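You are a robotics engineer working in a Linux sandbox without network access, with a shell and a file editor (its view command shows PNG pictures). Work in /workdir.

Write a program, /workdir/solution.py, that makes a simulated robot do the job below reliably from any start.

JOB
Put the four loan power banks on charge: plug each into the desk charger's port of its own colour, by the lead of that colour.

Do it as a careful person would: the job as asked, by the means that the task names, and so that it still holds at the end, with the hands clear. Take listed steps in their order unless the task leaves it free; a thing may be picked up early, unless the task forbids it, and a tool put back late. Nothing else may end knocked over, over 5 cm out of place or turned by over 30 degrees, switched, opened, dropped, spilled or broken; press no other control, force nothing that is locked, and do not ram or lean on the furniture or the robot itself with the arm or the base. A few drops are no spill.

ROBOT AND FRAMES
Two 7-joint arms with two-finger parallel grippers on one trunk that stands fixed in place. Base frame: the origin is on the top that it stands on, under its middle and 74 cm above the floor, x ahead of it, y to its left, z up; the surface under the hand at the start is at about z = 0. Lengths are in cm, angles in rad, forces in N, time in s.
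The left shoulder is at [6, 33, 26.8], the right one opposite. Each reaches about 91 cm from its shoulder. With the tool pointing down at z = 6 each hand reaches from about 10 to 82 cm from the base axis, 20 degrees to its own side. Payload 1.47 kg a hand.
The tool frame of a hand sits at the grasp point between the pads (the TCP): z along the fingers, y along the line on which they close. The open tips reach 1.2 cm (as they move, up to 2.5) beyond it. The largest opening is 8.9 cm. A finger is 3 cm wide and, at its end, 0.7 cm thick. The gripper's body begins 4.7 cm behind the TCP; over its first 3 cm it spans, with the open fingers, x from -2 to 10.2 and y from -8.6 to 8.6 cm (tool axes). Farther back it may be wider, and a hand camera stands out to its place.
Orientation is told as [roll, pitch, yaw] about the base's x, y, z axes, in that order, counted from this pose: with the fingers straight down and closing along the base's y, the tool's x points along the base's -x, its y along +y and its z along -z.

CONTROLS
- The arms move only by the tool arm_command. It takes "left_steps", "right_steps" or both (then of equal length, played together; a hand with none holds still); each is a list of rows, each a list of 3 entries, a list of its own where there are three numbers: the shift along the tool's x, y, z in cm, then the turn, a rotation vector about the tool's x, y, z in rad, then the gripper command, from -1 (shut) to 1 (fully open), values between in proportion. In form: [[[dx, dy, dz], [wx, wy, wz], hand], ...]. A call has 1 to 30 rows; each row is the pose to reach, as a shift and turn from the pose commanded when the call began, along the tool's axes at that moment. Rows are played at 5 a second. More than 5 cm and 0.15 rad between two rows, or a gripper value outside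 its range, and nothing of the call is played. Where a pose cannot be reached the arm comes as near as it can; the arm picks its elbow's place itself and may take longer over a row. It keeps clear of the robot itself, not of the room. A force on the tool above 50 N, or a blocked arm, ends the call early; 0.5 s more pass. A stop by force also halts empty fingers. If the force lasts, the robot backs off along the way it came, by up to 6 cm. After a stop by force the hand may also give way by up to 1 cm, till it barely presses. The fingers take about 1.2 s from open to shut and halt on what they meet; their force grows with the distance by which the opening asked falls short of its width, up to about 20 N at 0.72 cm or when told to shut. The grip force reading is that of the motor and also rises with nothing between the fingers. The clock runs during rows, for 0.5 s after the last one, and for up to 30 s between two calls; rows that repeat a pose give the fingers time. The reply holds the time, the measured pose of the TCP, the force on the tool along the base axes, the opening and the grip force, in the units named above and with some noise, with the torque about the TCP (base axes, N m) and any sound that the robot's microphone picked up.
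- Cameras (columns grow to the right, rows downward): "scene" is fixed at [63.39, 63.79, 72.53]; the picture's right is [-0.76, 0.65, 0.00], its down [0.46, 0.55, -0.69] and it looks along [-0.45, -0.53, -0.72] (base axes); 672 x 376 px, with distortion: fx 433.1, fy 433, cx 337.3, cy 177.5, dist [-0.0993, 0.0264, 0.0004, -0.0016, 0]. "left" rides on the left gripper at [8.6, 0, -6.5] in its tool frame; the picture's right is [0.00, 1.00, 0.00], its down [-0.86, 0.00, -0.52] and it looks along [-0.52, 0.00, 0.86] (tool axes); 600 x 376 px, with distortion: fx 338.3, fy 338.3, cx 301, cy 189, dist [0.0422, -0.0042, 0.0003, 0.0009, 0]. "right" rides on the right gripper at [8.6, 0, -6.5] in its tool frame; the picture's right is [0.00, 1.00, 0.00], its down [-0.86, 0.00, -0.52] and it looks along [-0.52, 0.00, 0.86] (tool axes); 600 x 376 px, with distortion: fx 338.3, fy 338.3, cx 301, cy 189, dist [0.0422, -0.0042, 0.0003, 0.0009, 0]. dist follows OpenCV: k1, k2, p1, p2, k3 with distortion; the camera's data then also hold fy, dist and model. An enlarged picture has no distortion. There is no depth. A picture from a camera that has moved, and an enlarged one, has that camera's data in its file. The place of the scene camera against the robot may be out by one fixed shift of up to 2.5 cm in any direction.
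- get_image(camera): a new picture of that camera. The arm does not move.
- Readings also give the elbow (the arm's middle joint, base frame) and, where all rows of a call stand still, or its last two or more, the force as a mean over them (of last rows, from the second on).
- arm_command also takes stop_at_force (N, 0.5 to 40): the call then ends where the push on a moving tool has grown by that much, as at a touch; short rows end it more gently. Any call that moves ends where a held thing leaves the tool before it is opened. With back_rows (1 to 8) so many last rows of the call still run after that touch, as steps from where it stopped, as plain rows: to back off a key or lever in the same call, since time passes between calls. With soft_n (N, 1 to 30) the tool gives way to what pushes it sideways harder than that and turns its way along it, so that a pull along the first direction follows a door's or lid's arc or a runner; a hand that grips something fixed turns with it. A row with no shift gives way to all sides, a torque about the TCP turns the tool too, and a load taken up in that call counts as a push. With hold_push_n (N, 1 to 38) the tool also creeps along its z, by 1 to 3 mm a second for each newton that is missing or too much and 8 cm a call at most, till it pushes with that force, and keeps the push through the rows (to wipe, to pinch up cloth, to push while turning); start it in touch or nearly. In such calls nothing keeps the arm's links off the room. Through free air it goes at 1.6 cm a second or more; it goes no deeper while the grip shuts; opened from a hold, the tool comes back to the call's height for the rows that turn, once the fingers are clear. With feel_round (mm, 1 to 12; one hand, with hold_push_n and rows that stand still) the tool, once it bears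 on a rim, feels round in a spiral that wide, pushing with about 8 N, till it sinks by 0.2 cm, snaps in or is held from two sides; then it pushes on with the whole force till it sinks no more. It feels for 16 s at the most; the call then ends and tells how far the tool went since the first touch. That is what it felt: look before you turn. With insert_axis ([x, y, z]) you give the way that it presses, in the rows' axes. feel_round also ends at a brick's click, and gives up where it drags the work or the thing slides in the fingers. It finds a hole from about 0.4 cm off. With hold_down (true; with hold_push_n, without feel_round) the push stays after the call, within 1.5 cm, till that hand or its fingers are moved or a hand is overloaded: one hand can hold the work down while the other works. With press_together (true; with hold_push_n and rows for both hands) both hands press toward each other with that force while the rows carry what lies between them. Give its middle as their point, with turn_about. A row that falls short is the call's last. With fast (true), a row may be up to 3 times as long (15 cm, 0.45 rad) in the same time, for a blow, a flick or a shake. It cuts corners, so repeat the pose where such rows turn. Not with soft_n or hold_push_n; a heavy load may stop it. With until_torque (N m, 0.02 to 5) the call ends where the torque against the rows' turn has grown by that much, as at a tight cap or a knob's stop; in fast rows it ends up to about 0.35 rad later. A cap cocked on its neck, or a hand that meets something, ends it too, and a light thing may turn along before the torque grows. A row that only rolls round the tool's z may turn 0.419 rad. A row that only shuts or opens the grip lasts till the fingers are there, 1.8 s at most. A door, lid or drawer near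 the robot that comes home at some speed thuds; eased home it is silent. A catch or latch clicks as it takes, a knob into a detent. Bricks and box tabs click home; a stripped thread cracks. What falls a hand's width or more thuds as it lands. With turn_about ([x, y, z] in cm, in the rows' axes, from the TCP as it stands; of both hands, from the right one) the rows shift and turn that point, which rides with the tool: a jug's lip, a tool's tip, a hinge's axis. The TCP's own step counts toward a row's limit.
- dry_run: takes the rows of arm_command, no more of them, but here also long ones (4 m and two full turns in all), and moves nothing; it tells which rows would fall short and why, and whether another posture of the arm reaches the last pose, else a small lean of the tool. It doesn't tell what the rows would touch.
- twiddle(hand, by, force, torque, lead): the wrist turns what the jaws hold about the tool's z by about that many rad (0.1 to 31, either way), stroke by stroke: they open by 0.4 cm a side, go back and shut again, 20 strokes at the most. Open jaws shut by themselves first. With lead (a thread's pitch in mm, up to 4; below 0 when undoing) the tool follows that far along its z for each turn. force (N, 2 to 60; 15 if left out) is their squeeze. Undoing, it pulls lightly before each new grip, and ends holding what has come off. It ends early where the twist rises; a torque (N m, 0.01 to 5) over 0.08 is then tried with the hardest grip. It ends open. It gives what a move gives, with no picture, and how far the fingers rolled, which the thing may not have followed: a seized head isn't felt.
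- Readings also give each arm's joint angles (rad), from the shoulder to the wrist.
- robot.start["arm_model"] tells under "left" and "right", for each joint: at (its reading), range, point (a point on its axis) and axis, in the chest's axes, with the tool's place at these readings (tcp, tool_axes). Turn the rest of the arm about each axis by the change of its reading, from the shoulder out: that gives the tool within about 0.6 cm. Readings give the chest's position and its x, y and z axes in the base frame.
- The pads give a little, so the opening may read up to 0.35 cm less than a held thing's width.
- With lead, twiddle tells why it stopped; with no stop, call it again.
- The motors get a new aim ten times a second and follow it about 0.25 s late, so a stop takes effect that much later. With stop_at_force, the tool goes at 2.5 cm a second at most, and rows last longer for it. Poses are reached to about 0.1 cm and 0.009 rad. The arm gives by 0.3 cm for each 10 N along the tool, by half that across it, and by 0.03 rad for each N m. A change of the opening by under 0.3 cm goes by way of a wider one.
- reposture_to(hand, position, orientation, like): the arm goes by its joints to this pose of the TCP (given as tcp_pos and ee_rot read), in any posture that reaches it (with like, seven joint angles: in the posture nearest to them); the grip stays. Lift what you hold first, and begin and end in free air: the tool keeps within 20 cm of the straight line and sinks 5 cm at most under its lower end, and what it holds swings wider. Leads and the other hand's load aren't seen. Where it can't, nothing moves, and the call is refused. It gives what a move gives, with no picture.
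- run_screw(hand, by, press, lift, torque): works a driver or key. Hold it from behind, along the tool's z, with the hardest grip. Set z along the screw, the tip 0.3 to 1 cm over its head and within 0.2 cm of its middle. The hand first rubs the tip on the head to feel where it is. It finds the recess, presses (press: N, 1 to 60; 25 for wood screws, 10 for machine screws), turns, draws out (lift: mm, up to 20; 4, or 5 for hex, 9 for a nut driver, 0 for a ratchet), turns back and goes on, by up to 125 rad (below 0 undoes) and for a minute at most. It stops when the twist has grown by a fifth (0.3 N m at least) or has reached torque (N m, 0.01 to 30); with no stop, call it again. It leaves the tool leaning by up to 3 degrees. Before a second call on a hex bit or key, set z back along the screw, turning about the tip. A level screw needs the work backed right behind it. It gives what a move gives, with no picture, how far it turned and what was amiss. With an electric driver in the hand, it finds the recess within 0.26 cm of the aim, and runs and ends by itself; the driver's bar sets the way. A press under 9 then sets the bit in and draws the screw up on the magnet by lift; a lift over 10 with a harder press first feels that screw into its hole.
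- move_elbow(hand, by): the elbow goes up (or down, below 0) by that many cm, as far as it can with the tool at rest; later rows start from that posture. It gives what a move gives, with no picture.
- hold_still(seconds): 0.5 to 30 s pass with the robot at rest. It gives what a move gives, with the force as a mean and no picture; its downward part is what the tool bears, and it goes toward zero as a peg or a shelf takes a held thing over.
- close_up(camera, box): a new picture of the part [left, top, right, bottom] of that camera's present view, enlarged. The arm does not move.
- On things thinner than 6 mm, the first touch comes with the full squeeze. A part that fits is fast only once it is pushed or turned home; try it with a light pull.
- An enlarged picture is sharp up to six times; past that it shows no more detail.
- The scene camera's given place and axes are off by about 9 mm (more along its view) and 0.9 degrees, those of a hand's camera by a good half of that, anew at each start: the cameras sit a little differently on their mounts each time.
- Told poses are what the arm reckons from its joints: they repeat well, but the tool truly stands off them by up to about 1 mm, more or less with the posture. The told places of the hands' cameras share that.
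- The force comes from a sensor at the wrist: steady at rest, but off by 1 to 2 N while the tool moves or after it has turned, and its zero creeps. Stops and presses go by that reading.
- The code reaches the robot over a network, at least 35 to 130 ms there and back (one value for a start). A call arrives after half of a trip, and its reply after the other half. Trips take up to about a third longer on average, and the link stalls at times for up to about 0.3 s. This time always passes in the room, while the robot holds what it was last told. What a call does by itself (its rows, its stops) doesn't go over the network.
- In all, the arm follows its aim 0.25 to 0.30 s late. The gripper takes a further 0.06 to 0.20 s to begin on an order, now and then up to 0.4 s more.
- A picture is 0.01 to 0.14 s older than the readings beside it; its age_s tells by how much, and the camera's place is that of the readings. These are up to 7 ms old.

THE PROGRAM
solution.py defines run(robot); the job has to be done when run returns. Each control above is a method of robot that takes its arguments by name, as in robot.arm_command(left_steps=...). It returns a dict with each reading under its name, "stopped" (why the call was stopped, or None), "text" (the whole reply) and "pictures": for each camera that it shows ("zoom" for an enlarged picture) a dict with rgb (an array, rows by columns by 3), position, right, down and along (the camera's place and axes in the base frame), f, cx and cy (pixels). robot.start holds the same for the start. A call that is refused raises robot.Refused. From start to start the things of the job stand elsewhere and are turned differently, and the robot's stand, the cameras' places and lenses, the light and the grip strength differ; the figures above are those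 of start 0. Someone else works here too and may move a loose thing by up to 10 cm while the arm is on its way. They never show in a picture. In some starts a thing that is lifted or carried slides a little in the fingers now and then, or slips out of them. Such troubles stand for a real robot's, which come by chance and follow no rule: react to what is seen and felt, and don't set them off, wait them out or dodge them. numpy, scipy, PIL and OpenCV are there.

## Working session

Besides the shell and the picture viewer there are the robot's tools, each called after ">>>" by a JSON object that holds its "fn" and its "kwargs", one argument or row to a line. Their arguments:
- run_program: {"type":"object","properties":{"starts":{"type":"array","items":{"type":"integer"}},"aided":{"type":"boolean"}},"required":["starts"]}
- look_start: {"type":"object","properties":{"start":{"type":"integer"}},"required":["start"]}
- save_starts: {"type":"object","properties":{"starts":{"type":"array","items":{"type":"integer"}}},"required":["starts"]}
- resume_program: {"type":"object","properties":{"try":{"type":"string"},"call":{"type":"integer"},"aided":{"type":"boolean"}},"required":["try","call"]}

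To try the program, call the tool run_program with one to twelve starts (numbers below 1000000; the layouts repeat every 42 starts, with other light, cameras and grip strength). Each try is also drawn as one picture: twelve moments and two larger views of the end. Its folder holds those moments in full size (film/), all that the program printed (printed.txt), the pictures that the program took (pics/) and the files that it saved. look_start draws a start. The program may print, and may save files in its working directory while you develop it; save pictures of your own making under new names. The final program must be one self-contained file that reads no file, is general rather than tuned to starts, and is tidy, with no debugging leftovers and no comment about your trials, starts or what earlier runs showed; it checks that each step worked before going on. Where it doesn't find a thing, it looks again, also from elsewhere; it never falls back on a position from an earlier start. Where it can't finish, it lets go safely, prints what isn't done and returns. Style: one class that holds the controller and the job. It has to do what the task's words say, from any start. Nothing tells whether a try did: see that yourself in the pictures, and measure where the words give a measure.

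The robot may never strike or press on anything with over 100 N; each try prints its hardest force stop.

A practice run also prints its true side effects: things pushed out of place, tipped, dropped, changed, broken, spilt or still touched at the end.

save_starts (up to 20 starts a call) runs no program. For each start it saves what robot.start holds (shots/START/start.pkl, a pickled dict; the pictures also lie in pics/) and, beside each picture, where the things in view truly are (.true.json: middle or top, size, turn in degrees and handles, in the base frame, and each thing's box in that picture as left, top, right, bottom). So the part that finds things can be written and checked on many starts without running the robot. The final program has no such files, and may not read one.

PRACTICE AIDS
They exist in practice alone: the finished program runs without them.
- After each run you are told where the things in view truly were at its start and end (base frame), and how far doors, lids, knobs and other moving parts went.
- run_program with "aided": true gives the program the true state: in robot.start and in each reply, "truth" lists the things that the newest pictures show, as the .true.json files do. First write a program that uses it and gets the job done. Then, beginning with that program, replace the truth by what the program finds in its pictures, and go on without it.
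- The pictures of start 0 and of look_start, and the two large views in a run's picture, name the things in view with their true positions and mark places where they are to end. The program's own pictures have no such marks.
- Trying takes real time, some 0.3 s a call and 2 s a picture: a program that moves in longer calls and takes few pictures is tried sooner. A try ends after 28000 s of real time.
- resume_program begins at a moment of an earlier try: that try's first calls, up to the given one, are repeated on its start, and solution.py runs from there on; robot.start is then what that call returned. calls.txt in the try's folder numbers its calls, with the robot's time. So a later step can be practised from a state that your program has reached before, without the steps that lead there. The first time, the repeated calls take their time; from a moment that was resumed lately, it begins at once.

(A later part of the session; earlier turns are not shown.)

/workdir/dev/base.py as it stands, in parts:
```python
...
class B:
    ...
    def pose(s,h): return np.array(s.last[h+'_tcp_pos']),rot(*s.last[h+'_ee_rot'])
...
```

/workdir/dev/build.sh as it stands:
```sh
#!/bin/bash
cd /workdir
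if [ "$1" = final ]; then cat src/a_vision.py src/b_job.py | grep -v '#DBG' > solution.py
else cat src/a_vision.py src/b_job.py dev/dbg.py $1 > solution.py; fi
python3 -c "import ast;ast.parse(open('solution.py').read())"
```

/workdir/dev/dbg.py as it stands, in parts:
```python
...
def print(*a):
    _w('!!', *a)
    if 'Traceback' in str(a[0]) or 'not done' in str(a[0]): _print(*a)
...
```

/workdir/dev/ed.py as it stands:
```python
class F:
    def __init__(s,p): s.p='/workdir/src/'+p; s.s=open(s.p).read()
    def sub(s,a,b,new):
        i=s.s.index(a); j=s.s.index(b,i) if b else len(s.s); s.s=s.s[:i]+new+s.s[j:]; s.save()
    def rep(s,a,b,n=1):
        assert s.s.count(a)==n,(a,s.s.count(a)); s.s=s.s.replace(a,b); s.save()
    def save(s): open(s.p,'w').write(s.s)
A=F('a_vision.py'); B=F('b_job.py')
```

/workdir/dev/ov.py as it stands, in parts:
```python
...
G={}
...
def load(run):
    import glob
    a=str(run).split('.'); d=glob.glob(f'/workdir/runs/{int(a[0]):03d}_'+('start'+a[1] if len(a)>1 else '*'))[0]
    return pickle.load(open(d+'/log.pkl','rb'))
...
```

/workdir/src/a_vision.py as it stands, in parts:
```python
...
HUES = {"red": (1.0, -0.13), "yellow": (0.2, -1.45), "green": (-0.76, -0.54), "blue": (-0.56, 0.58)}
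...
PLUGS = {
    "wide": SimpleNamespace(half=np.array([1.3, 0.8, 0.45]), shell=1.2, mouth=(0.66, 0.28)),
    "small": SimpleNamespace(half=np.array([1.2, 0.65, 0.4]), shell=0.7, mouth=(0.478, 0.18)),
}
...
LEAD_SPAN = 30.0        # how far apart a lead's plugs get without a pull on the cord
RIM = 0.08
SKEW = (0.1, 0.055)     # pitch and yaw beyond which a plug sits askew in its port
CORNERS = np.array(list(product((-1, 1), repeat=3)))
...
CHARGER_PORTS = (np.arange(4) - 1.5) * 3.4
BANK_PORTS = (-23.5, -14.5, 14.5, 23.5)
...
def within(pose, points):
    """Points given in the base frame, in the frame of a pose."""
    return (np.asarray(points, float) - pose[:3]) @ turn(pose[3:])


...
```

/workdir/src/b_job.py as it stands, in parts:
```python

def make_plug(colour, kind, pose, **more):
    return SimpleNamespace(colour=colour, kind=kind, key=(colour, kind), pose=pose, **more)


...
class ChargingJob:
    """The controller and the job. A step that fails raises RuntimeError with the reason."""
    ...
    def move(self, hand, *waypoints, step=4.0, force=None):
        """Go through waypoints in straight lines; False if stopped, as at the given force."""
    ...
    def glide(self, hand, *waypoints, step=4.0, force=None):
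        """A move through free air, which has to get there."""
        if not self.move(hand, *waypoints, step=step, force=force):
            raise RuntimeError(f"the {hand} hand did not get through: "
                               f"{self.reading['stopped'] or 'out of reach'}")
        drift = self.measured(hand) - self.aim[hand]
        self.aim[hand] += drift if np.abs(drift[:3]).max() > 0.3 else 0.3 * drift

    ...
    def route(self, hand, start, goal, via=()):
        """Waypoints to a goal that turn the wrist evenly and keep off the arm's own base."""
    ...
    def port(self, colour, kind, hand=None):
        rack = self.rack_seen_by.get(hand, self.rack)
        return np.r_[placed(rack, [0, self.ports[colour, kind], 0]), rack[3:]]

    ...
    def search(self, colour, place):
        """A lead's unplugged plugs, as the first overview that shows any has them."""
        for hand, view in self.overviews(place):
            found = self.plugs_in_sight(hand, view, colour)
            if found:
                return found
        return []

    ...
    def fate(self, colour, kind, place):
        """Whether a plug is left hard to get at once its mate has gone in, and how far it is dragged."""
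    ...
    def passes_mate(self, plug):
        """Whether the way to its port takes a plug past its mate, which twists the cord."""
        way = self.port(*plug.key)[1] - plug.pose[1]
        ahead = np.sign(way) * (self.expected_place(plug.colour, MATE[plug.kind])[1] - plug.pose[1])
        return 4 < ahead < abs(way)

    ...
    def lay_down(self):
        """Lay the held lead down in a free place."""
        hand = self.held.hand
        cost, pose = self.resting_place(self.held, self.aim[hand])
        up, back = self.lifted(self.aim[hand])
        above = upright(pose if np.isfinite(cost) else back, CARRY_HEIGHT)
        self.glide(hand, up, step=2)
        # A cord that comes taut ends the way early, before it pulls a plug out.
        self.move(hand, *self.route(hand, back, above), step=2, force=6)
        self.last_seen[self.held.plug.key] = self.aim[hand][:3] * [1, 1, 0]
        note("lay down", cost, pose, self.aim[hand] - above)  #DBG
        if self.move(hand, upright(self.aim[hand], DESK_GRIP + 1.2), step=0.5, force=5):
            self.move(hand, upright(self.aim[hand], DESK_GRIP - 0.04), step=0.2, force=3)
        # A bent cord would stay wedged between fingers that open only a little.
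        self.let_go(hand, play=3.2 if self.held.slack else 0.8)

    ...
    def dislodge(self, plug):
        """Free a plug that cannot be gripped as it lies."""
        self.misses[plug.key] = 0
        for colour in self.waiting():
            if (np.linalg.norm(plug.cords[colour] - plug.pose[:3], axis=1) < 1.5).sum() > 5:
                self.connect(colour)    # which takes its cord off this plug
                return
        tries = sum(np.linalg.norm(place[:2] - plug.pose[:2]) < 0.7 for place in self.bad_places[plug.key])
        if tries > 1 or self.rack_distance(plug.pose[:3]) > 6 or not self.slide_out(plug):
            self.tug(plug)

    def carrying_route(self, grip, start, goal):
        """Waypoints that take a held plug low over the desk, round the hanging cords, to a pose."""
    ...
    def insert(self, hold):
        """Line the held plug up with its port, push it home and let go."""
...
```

View /workdir/v/t.png

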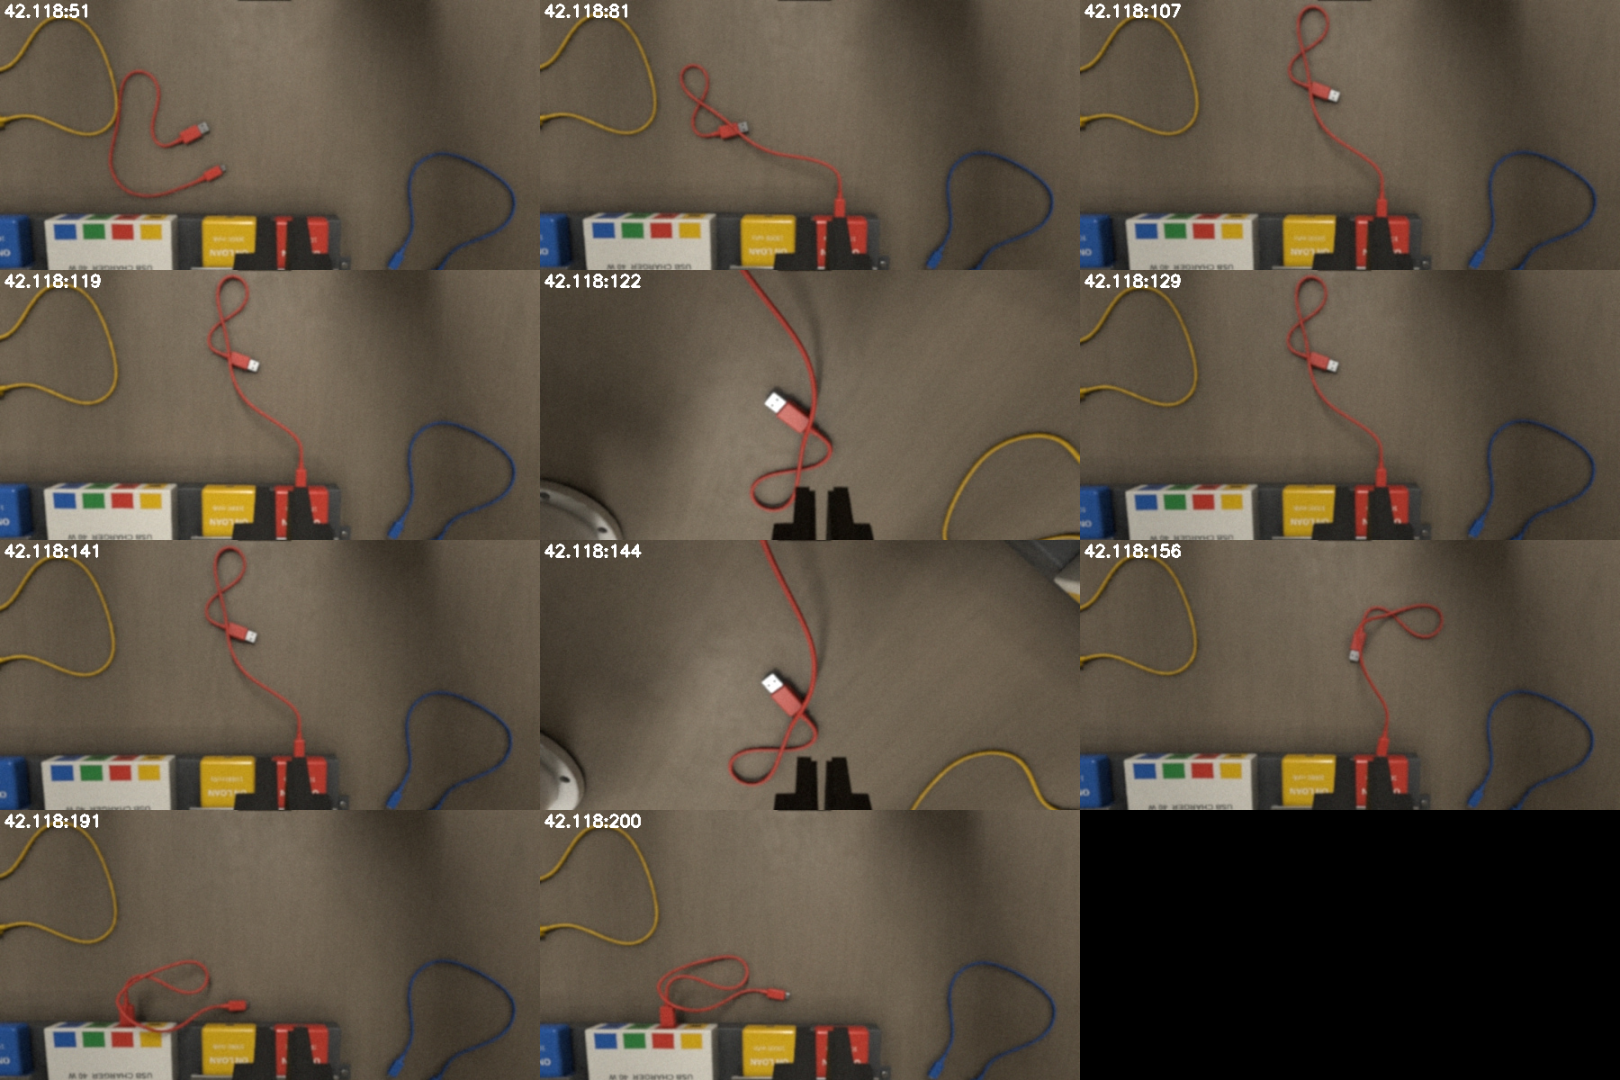

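```bash
cd /workdir && sed -n 1,60p dev/ov.py; ls shots | wc -l; ls shots/300; python3 -c "
import json;d=json.load(open('/workdir/shots/300/pics/000_scene.true.json'));print(json.dumps(d)[:1500])"
```

```text
"""overlay viewer: ov.py run pattern [out] [cols] [scale] [first:last]"""
import sys,pickle,cv2,numpy as np,re
sys.path.insert(0,'/workdir/dev'); from mont import mont
from types import SimpleNamespace
G={}
exec(open('/workdir/src/a_vision.py').read()+open('/workdir/src/b_job.py').read(),G); G['note']=lambda *a,**k:None
np.set_printoptions(precision=3,suppress=True,linewidth=200)
def load(run):
    import glob
    a=str(run).split('.'); d=glob.glob(f'/workdir/runs/{int(a[0]):03d}_'+('start'+a[1] if len(a)>1 else '*'))[0]
    return pickle.load(open(d+'/log.pkl','rb'))
def pic(L,n):
    p=list(L['calls'][n-1][2]['pictures'].values())[0]
    return cv2.imdecode(p['rgb'],1)
def view_of(L,N):
    im=pic(L,N['n']); rgb=im[...,::-1].astype(np.float32)
    return SimpleNamespace(rgb=rgb,size=np.array(rgb.shape[1::-1]),chroma=G['chroma'](cv2.GaussianBlur(rgb,(0,0),0.8))-np.float32(N['white']),origin=N['origin'],axes=N['axes'],focal=N['focal'],centre=N['centre'],dist=N['dist'],n=N['n'],white=N['white']),im
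def draw_plug(im,v,pose,kind,col=(255,0,255)):
    for p in G['project'](v,G['placed'](pose,G['plug_outline'](v,pose,kind))): cv2.circle(im,tuple(np.round(p).astype(int).tolist()),1,col,-1)
def overlay(L,N):
    v,im=view_of(L,N)
    if 'plug' in N: draw_plug(im,v,*N['plug'])
    for p in N.get('plugs',[]): draw_plug(im,v,*p)
    if 'points' in N:
        for p in G['project'](v,np.concatenate(list(N['points'].values())) if isinstance(N['points'],dict) else N['points']): cv2.circle(im,tuple(np.round(p).astype(int).tolist()),1,(255,255,0),-1)
    if 'port' in N:
        pose,kind=N['port']; m=G['PLUGS'][kind].mouth
        q=G['project'](v,G['placed'](pose,[(0,a*m[0],b*m[1]) for a,b in((1,1),(1,-1),(-1,-1),(-1,1))]))
        cv2.polylines(im,[np.round(q).astype(np.int32)],True,(255,0,255),1)
    return im
if __name__=='__main__':
    L=load(sys.argv[1]); pat=sys.argv[2]; a=sys.argv+[None]*5
    Ns=[N for N in L['notes'] if re.search(pat,f"{N['n']} "+' '.join(x for x in N['args'] if isinstance(x,str)))]
    if a[6]: Ns=eval(f'Ns[{a[6]}]')
    mont([overlay(L,N) for N in Ns],int(a[4] or 3),a[3] or '/workdir/v/ov.png',float(a[5] or 0.8),[f"{N['n']} "+' '.join(x for x in N['args'] if isinstance(x,str)) for N in Ns])
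    print(len(Ns))
222
pics
start.pkl
{"time_s": 0.0, "things": [{"name": "blue charging lead", "centre": [27.5, 49.9, 0.2], "corners": [[35.2, 44.5, 0.4], [36.7, 50.3, 0.5], [25.1, 57.0, 0.2], [21.7, 45.1, 0.2]], "top_z": 0.5, "box": [254, 282, 347, 361]}, {"name": "wide blue plug", "centre": [39.4, 49.5, 0.5], "size": [1.6, 0.9, 3.8], "yaw": -107.0, "tilt": 90, "foot_top_z": [0.0, 0.9], "box": [231, 294, 255, 310]}, {"name": "small blue plug", "centre": [37.5, 43.8, 0.4], "size": [1.3, 0.8, 3.1], "yaw": -107.0, "tilt": 90, "foot_top_z": [0.0, 0.8], "box": [255, 273, 274, 285]}, {"name": "red charging lead", "centre": [18.3, 4.6, 0.2], "corners": [[21.8, -2.0, 0.2], [25.2, 11.2, 0.4], [19.8, 13.8, 0.5], [10.8, 3.7, 0.2]], "top_z": 0.5, "box": [360, 148, 423, 188]}, {"name": "wide red plug", "centre": [21.1, 16.3, 0.5], "size": [1.6, 0.9, 3.8], "yaw": -28.0, "tilt": 90, "foot_top_z": [0.0, 0.9], "box": [366, 187, 382, 200]}, {"name": "small red plug", "centre": [26.3, 13.3, 0.4], "size": [1.3, 0.8, 3.1], "yaw": -28.0, "tilt": 90, "foot_top_z": [0.0, 0.8], "box": [348, 177, 361, 187]}, {"name": "yellow charging lead", "centre": [33.9, -0.9, 0.2], "corners": [[31.2, -9.7, 0.5], [41.4, -1.0, 0.2], [31.4, 6.2, 0.2], [26.2, -6.4, 0.4]], "top_z": 0.5, "box": [306, 128, 367, 164]}, {"name": "wide yellow plug", "centre": [29.5, -12.0, 0.5], "size": [1.6, 0.9, 3.8], "yaw": 144.0, "tilt": 90, "foot_top_z": [0.0, 0.9], "box": [350, 121, 365, 129]}, {"name": "small yellow plug", "centre": [24.8, -8.3, 0.4], "size": [1.3, 0.8
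```

```bash
cd /workdir && cat > dev/ties.py <<'E'
import sys,glob,json; sys.path.insert(0,'/workdir/dev')
from ov import *
globals().update({k:v for k,v in G.items() if not k.startswith('__')})
y0={}
for d in sorted(glob.glob('/workdir/runs/0*/log.pkl'),reverse=True):
    m=re.search(r'start(\d+)',d); lay=int(m.group(1))%42
    if lay in y0: continue
    L=pickle.load(open(d,'rb'))
    c=[N['args'] for N in L['notes'] if N['args'][0]=='calibrated']
    if c: y0[lay]=np.array(c[0][3])
pickle.dump(y0,open('/workdir/dev/y0.pkl','wb'))
E
python3 dev/ties.py; cat > dev/ties2.py <<'E'
import sys,glob,json; sys.path.insert(0,'/workdir/dev')
from ov import *
globals().update({k:v for k,v in G.items() if not k.startswith('__')})
y0=pickle.load(open('/workdir/dev/y0.pkl','rb'))
S={}
for d in glob.glob('/workdir/shots/*'):
    S.setdefault(int(d.split('/')[-1])%42,[]).append(d)
for lay in range(42):
    T={}
    for d in S[lay]:
        for f in glob.glob(d+'/pics/*.true.json'):
            for t in json.load(open(f))['things']: T[t['name']]=t
    J=ChargingJob.__new__(ChargingJob); J.rack=y0[lay]; J.seated=set(); J.goes=Counter()
    J.ports={(c,'wide'):y for c,y in zip(['blue','green','red','yellow'],CHARGER_PORTS)}
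    J.ports.update({(c,'small'):y for c,y in zip(['green','blue','yellow','red'],BANK_PORTS)})
    J.last_seen={(c,k):np.array(T[f'{k} {c} plug']['centre']) for c in HUES for k in PLUGS if f'{k} {c} plug' in T}
    for c in HUES:
        if any((c,k) not in J.last_seen for k in PLUGS): print(lay,c,'unseen'); continue
        P=[make_plug(c,k,np.r_[J.last_seen[c,k],0,0,0]) for k in PLUGS]
        K=[(not J.passes_mate(p),J.fate(*p.key,p.pose[:3])) for p in P]
        if K[0]==K[1]:
            print(lay,c,K[0],[(p.kind,within(J.port(*p.key),p.pose[:3])[:2].round(1).tolist()) for p in P],'yaw',T[f'wide {c} plug']['yaw']+90)
E
python3 dev/ties2.py
```

```text
Traceback (most recent call last):
  File "/workdir/dev/ties.py", line 9, in <module>
    c=[N['args'] for N in L['notes'] if N['args'][0]=='calibrated']
                          ~^^^^^^^^^
TypeError: list indices must be integers or slices, not str
Traceback (most recent call last):
  File "/workdir/dev/ties2.py", line 4, in <module>
    y0=pickle.load(open('/workdir/dev/y0.pkl','rb'))
                   ~~~~^^^^^^^^^^^^^^^^^^^^^^^^^^^^
FileNotFoundError: [Errno 2] No such file or directory: '/workdir/dev/y0.pkl'
```

```bash
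cd /workdir && sed -i "s/    if lay in y0: continue/    if lay in y0 or int(d.split('\/')[3][:3])<12: continue/" dev/ties.py && python3 dev/ties.py; python3 -c "
import pickle;y=pickle.load(open('/workdir/dev/y0.pkl','rb'));print(sorted(set(range(42))-set(y)))"; python3 dev/ties2.py
```

```text
Traceback (most recent call last):
  File "/workdir/dev/ties.py", line 9, in <module>
    c=[N['args'] for N in L['notes'] if N['args'][0]=='calibrated']
                          ~^^^^^^^^^
TypeError: list indices must be integers or slices, not str
Traceback (most recent call last):
  File "<string>", line 2, in <module>
    import pickle;y=pickle.load(open('/workdir/dev/y0.pkl','rb'));print(sorted(set(range(42))-set(y)))
                                ~~~~^^^^^^^^^^^^^^^^^^^^^^^^^^^^
FileNotFoundError: [Errno 2] No such file or directory: '/workdir/dev/y0.pkl'
Traceback (most recent call last):
  File "/workdir/dev/ties2.py", line 4, in <module>
    y0=pickle.load(open('/workdir/dev/y0.pkl','rb'))
                   ~~~~^^^^^^^^^^^^^^^^^^^^^^^^^^^^
FileNotFoundError: [Errno 2] No such file or directory: '/workdir/dev/y0.pkl'
```

```bash
cd /workdir && sed -i "s/^    c=\[N/    if not isinstance(L,dict): continue\n    c=[N/" dev/ties.py && python3 dev/ties.py; python3 -c "
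import pickle;y=pickle.load(open('/workdir/dev/y0.pkl','rb'));print(sorted(set(range(42))-set(y)))"; sed -i "s/^for lay in range(42):/for lay in sorted(y0):/" dev/ties2.py; python3 dev/ties2.py
```

```text
[0, 1, 2, 3, 4, 5, 6, 7, 8, 9, 10, 11, 12, 13, 14, 15, 16, 17, 18, 19, 20, 21, 22, 23, 24, 25, 26, 27, 28, 29, 30, 31, 32, 33, 34, 35, 36, 37, 38, 39, 40, 41]
```

```bash
cd /workdir && python3 - <<'E'
import sys; sys.path.insert(0,'dev')
from ov import *
L=load('42.118'); print(type(L), [N['args'][:4] for N in L['notes'] if N['args'][0]=='calibrated'])
E
cat dev/ties.py
```

```text
<class 'dict'> []
import sys,glob,json; sys.path.insert(0,'/workdir/dev')
from ov import *
globals().update({k:v for k,v in G.items() if not k.startswith('__')})
y0={}
for d in sorted(glob.glob('/workdir/runs/0*/log.pkl'),reverse=True):
    m=re.search(r'start(\d+)',d); lay=int(m.group(1))%42
    if lay in y0 or int(d.split('/')[3][:3])<12: continue
    L=pickle.load(open(d,'rb'))
    if not isinstance(L,dict): continue
    c=[N['args'] for N in L['notes'] if N['args'][0]=='calibrated']
    if c: y0[lay]=np.array(c[0][3])
pickle.dump(y0,open('/workdir/dev/y0.pkl','wb'))
```

```bash
cd /workdir && cat dev/dbg.py; grep -h calibrated runs/042_start118/printed.txt
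```

```text
# ---- development wrapper
import pickle as _pk, time as _tm, traceback as _tb
np.set_printoptions(precision=3, suppress=True, linewidth=200)
_L = dict(n=0, t=0, notes=[], calls=[], f=None)
_print = print
def print(*a):
    _w('!!', *a)
    if 'Traceback' in str(a[0]) or 'not done' in str(a[0]): _print(*a)
def _w(*a):
    if _L['f'] is None: _L['f'] = open('notes.txt', 'w')
    _print(f"[{_L['n']} {_L['t']:.0f}s]", *[round(float(x), 3) if isinstance(x, (float, np.floating)) else x for x in a], file=_L['f'], flush=True)
def note(*a, view=None, **k):
    _w(*a)
    if view is not None:
        _L['notes'].append(dict(n=getattr(view, 'n', None), args=a, origin=view.origin, axes=view.axes, focal=view.focal, centre=view.centre, dist=view.dist, white=view.white, **k))
_mv = make_view
def make_view(picture, mount, white):
    v = _mv(picture, mount, white); v.n = picture.get('n', 0); v.white = white
    return v
class _Rob:
    def __init__(s, r): s._r = r; s.start = r.start; s.Refused = r.Refused
    def __getattr__(s, name):
        def call(**k):
            t = _tm.time(); r = getattr(s._r, name)(**k); _L['n'] += 1; _L['t'] = r.get('time_s', _L['t'])
            pics = {}
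            for c, p in r.get('pictures', {}).items():
                p['n'] = _L['n']; pics[c] = dict(p, rgb=cv2.imencode('.jpg', p['rgb'][..., ::-1], [1, 97, cv2.IMWRITE_JPEG_SAMPLING_FACTOR, cv2.IMWRITE_JPEG_SAMPLING_FACTOR_444])[1])
            _L['calls'].append((name, k, dict(r, pictures=pics), _tm.time() - t))
            if r.get('heard') and r['heard'] != 'snap': _w('HEARD', r['heard'])
            if r.get('stopped') and 'as much as was asked' not in r['stopped']: _w('STOP', r['stopped'])
            return r
        return call
def run(robot):
    t = _tm.time(); c = _tm.process_time()
    try:
        job = ChargingJob(_Rob(robot))
        if 'tweak' in globals(): tweak(job)
        job.run()
        _print('seated', len(job.seated), 'real %.0f cpu %.0f' % (_tm.time() - t, _tm.process_time() - c))
    except Exception:
        print(_tb.format_exc())
    finally:
        _pk.dump(dict(notes=_L['notes'], calls=_L['calls']), open('log.pkl', 'wb'))
```

```bash
cd /workdir && cat > dev/ties.py <<'E'
import glob,re,pickle,numpy as np
y0={}
for d in sorted(glob.glob('/workdir/runs/0*/notes.txt'),reverse=True):
    lay=int(re.search(r'start(\d+)',d).group(1))%42
    m=re.search(r'calibrated \w+ \[.*?\] \[(.*?)\]',open(d).read())
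    if m and lay not in y0: y0[lay]=np.array(m.group(1).split(),float)
pickle.dump(y0,open('/workdir/dev/y0.pkl','wb')); print(sorted(set(range(42))-set(y0)))
E
python3 dev/ties.py; python3 dev/ties2.py
```

```text
[]Traceback (most recent call last):
  File "/workdir/dev/ties2.py", line 20, in <module>
    K=[(not J.passes_mate(p),J.fate(*p.key,p.pose[:3])) for p in P]
            ~~~~~~~~~~~~~^^^
  File "<string>", line 1070, in passes_mate
  File "<string>", line 898, in port
AttributeError: 'ChargingJob' object has no attribute 'rack_seen_by'
```

```bash
cd /workdir && sed -i 's/J.seated=set();/J.seated=set(); J.rack_seen_by={};/' dev/ties2.py; python3 dev/ties2.py
```

```text
0 red (True, (False, 0)) [('wide', [-18.8, 14.4]), ('small', [-12.8, -7.3])] yaw 90.0
0 yellow (True, (False, 0)) [('wide', [-3.4, -14.5]), ('small', [-8.4, -27.2])] yaw -60.0
1 red (True, (False, 0)) [('wide', [-10.0, 16.0]), ('small', [-4.1, -4.5])] yaw 105.0
2 red (True, (False, 0)) [('wide', [-10.3, 24.8]), ('small', [-4.4, 2.0])] yaw 80.0
3 red (True, (False, 0)) [('wide', [-14.2, 9.3]), ('small', [-8.3, -11.4])] yaw 102.0
4 red (True, (False, 0)) [('wide', [-12.2, 5.0]), ('small', [-7.3, -13.3])] yaw 127.0
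5 red (True, (False, 0)) [('wide', [-13.6, 8.2]), ('small', [-7.9, -11.7])] yaw 110.0
5 yellow (True, (False, 0)) [('wide', [-16.2, -14.3]), ('small', [-22.2, -23.4])] yaw 270.0
6 red (True, (False, 0)) [('wide', [-21.3, 9.7]), ('small', [-16.1, -15.1])] yaw 62.0
7 red (True, (False, 0)) [('wide', [-17.3, 11.5]), ('small', [-11.6, -8.3])] yaw 111.0
7 yellow (True, (False, 0)) [('wide', [-21.6, -10.7]), ('small', [-26.5, -23.6])] yaw -53.0
8 red (True, (False, 0)) [('wide', [-23.5, 17.5]), ('small', [-18.8, -8.0])] yaw 54.0
9 red (True, (False, 0)) [('wide', [-11.8, 3.9]), ('small', [-6.8, -14.4])] yaw 125.0
10 red (True, (False, 0)) [('wide', [-16.8, 16.4]), ('small', [-10.1, -4.2])] yaw 101.0
10 yellow (True, (False, 0)) [('wide', [-4.2, -12.9]), ('small', [-9.5, -24.2])] yaw -87.0
11 red (True, (False, 0)) [('wide', [-20.8, 17.9]), ('small', [-15.8, -0.6])] yaw 125.0
12 red (True, (False, 0)) [('wide', [-19.7, 12.4]), ('small', [-14.7, -6.1])] yaw 125.0
12 yellow (True, (False, 0)) [('wide', [-12.1, -18.5]), ('small', [-16.9, -24.2])] yaw 233.0
13 red (True, (False, 0)) [('wide', [-12.0, 11.3]), ('small', [-6.2, -13.0])] yaw 87.0
13 yellow (True, (False, 0)) [('wide', [-7.1, -17.1]), ('small', [-13.3, -26.3])] yaw -86.0
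14 red (True, (False, 0)) [('wide', [-15.2, 9.0]), ('small', [-9.5, -15.2])] yaw 65.0
14 yellow (True, (False, 0)) [('wide', [-11.1, -17.9]), ('small', [-17.1, -26.9])] yaw 266.0
15 red (True, (False, 0)) [('wide', [-14.8, 22.2]), ('small', [-8.8, 1.3])] yaw 99.0
16 red (True, (False, 0)) [('wide', [-26.3, 8.0]), ('small', [-21.0, -10.8])] yaw 121.0
17 red (True, (False, 0)) [('wide', [-15.0, 21.0]), ('small', [-10.1, -4.1])] yaw 57.0
18 red (True, (False, 0)) [('wide', [-14.5, 13.7]), ('small', [-9.1, -10.8])] yaw 65.0
19 red (True, (False, 0)) [('wide', [-11.4, 19.0]), ('small', [-5.4, -3.3])] yaw 92.0
19 yellow (True, (False, 0)) [('wide', [-9.4, -19.4]), ('small', [-15.0, -27.4])] yaw 256.0
20 red (True, (False, 0)) [('wide', [-12.3, 20.8]), ('small', [-6.4, -1.9])] yaw 83.0
21 red (True, (False, 0)) [('wide', [-13.6, 13.2]), ('small', [-7.7, -7.3])] yaw 104.0
21 yellow (True, (False, 0)) [('wide', [-3.2, -14.5]), ('small', [-8.3, -20.7])] yaw 239.0
22 red (True, (False, 0)) [('wide', [-15.9, 4.4]), ('small', [-10.4, -15.1])] yaw 115.0
22 yellow (True, (False, 0)) [('wide', [-2.6, -13.2]), ('small', [-8.3, -24.5])] yaw -70.0
23 red (True, (False, 0)) [('wide', [-16.2, 14.4]), ('small', [-10.5, -5.6])] yaw 110.0
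24 red (True, (False, 0)) [('wide', [-9.6, 13.9]), ('small', [-4.1, -10.4])] yaw 64.0
24 yellow (True, (False, 0)) [('wide', [-12.6, -14.3]), ('small', [-18.5, -24.6])] yaw -75.0
25 red (True, (False, 0)) [('wide', [-16.7, 20.7]), ('small', [-10.8, -2.7])] yaw 77.0
25 yellow (True, (False, 0)) [('wide', [-10.3, -12.6]), ('small', [-16.2, -20.8])] yaw 260.0
26 red (True, (False, 0)) [('wide', [-15.0, 17.7]), ('small', [-9.4, -6.3])] yaw 70.0
26 yellow (True, (False, 0)) [('wide', [-7.5, -13.9]), ('small', [-13.1, -21.1])] yaw 250.0
27 red (True, (False, 0)) [('wide', [-11.9, 12.0]), ('small', [-6.8, -6.6])] yaw 124.0
28 red (True, (False, 0)) [('wide', [-22.7, 8.5]), ('small', [-17.6, -10.3])] yaw 129.0
30 red (True, (False, 0)) [('wide', [-13.0, 13.9]), ('small', [-8.1, -11.3])] yaw 57.0
30 yellow (True, (False, 0)) [('wide', [-13.6, -17.6]), ('small', [-18.8, -23.9])] yaw 240.0
31 red (True, (False, 0)) [('wide', [-8.4, 11.2]), ('small', [-3.3, -13.8])] yaw 59.0
31 yellow (True, (False, 0)) [('wide', [-4.1, -18.5]), ('small', [-8.8, -24.2])] yaw 234.0
32 red (True, (False, 0)) [('wide', [-24.9, 14.4]), ('small', [-19.4, -9.9])] yaw 66.0
32 yellow (True, (False, 0)) [('wide', [-20.8, -12.4]), ('small', [-27.0, -23.4])] yaw -70.0
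34 red (True, (False, 0)) [('wide', [-10.7, 7.6]), ('small', [-5.3, -11.6])] yaw 117.0
35 red (True, (False, 0)) [('wide', [-12.6, 16.7]), ('small', [-7.0, -7.5])] yaw 69.0
35 yellow (True, (False, 0)) [('wide', [-19.4, -17.0]), ('small', [-24.8, -29.2])] yaw -61.0
36 red (True, (False, 0)) [('wide', [-18.1, 23.3]), ('small', [-13.3, -2.1])] yaw 55.0
37 yellow (True, (False, 0)) [('wide', [-8.8, -14.0]), ('small', [-14.8, -23.7])] yaw -85.0
38 red (True, (False, 0)) [('wide', [-25.4, 11.6]), ('small', [-19.4, -10.2])] yaw 91.0
38 yellow (True, (False, 0)) [('wide', [-8.6, -19.9]), ('small', [-14.1, -31.6])] yaw -66.0
40 red (True, (False, 0)) [('wide', [-16.9, 8.7]), ('small', [-11.2, -11.4])] yaw 108.0
40 yellow (True, (False, 0)) [('wide', [-9.0, -17.9]), ('small', [-14.1, -24.1])] yaw 239.0
41 red (True, (False, 0)) [('wide', [-12.2, 17.8]), ('small', [-7.1, -7.2])] yaw 59.0
```

```bash
cd /workdir && cat > dev/near.py <<'E'
import sys,glob; sys.path.insert(0,'/workdir/dev')
from ov import *
out=[];tot=0
for d in sorted(glob.glob('/workdir/runs/0*/log.pkl')):
    run=d.split('/')[3]
    if int(run[:3])<23: continue
    L=pickle.load(open(d,'rb'))
    if not isinstance(L,dict): continue
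    last={}
    for N in L['notes']:
        if N['args'][0]=='inspect' and isinstance(N.get('points'),dict): last[id(N['points'])]=N
    pops=[i+1 for i,c in enumerate(L['calls']) if 'pop' in str(c[2].get('heard',''))]
    Ns=list(last.values())
    for i,N in enumerate(Ns):
        tot+=1
        pose=N['plug'][0]
        ds={c:np.sort(np.r_[np.linalg.norm(p-pose[:3],axis=1),[9]*6])[5] for c,p in N['points'].items()}
        c=min(ds,key=ds.get)
        nx=Ns[i+1]['n'] if i+1<len(Ns) else 1e9
        pp=[p for p in pops if N['n']<p<min(nx,N['n']+25)]
        out.append(ds[c])
        if pp: print(run,N['n'],N['args'][1:3],c,round(ds[c],2),pp,[ {k:v for k,v in L['calls'][p-1][1].items() if 'steps' not in k} for p in pp])
out=np.array(out); print(tot,[(r,(out<r).mean().round(3)) for r in (1.5,2,2.5,3,3.5)])
E
python3 dev/near.py
```

```text
024_start118 123 ('red', 'wide') red 1.17 [130] [{}]
027_start150223 200 ('red', 'wide') red 1.1 [221] [{}]
042_start118 167 ('red', 'wide') red 1.9 [174] [{}]
1115 [(1.5, np.float64(0.039)), (2, np.float64(0.073)), (2.5, np.float64(0.087)), (3, np.float64(0.1)), (3.5, np.float64(0.114))]
```

```bash
cd /workdir && PYTHONPATH=dev python3 - <<'E'
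from ed import *
A.rep('''RIM = 0.08
''','''TAUT = 6.0              # N: a pull on a cord that ends a move before a plug comes out of its port
RIM = 0.08
''')
B.rep('''def make_plug(colour, kind, pose, **more):
    return SimpleNamespace(colour=colour, kind=kind, key=(colour, kind), pose=pose, **more)
''','''def make_plug(colour, kind, pose, cords=None, **more):
    return SimpleNamespace(colour=colour, kind=kind, key=(colour, kind), pose=pose, cords=cords or {}, **more)


def cords_near(plug, reach):
    """The colours of the cords that were seen to pass within some reach of a plug's middle."""
    return [name for name, points in plug.cords.items()
            if (np.linalg.norm(points - plug.pose[:3], axis=1) < reach).sum() > 5]
''')
B.rep('''        # A cord that comes taut ends the way early, before it pulls a plug out.
        self.move(hand, *self.route(hand, back, above), step=2, force=6)
''','''        self.move(hand, *self.route(hand, back, above), step=2, force=TAUT)
''')
B.rep('''            if (np.linalg.norm(plug.cords[colour] - plug.pose[:3], axis=1) < 1.5).sum() > 5:
''','''            if colour in cords_near(plug, 1.5):
''')
B.rep('''        hand = self.held.hand
        self.glide(hand, *self.carrying_route(self.held, self.aim[hand], goal), step=2.5)
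''','''        """Take the held plug to a pose; feeling for a pull if the fingers may have caught a cord as well."""
        hand, force = self.held.hand, TAUT if cords_near(self.held.plug, 3) else None
        self.glide(hand, *self.carrying_route(self.held, self.aim[hand], goal), step=2.5, force=force)
''')
E
dev/build.sh; python3 -c "print([34+42*k for k in (0,1,2,3,1000,2001,3002,4003,5004,6005)], 150223%42)"
```

```text
[34, 76, 118, 160, 42034, 84076, 126118, 168160, 210202, 252244] 31
```

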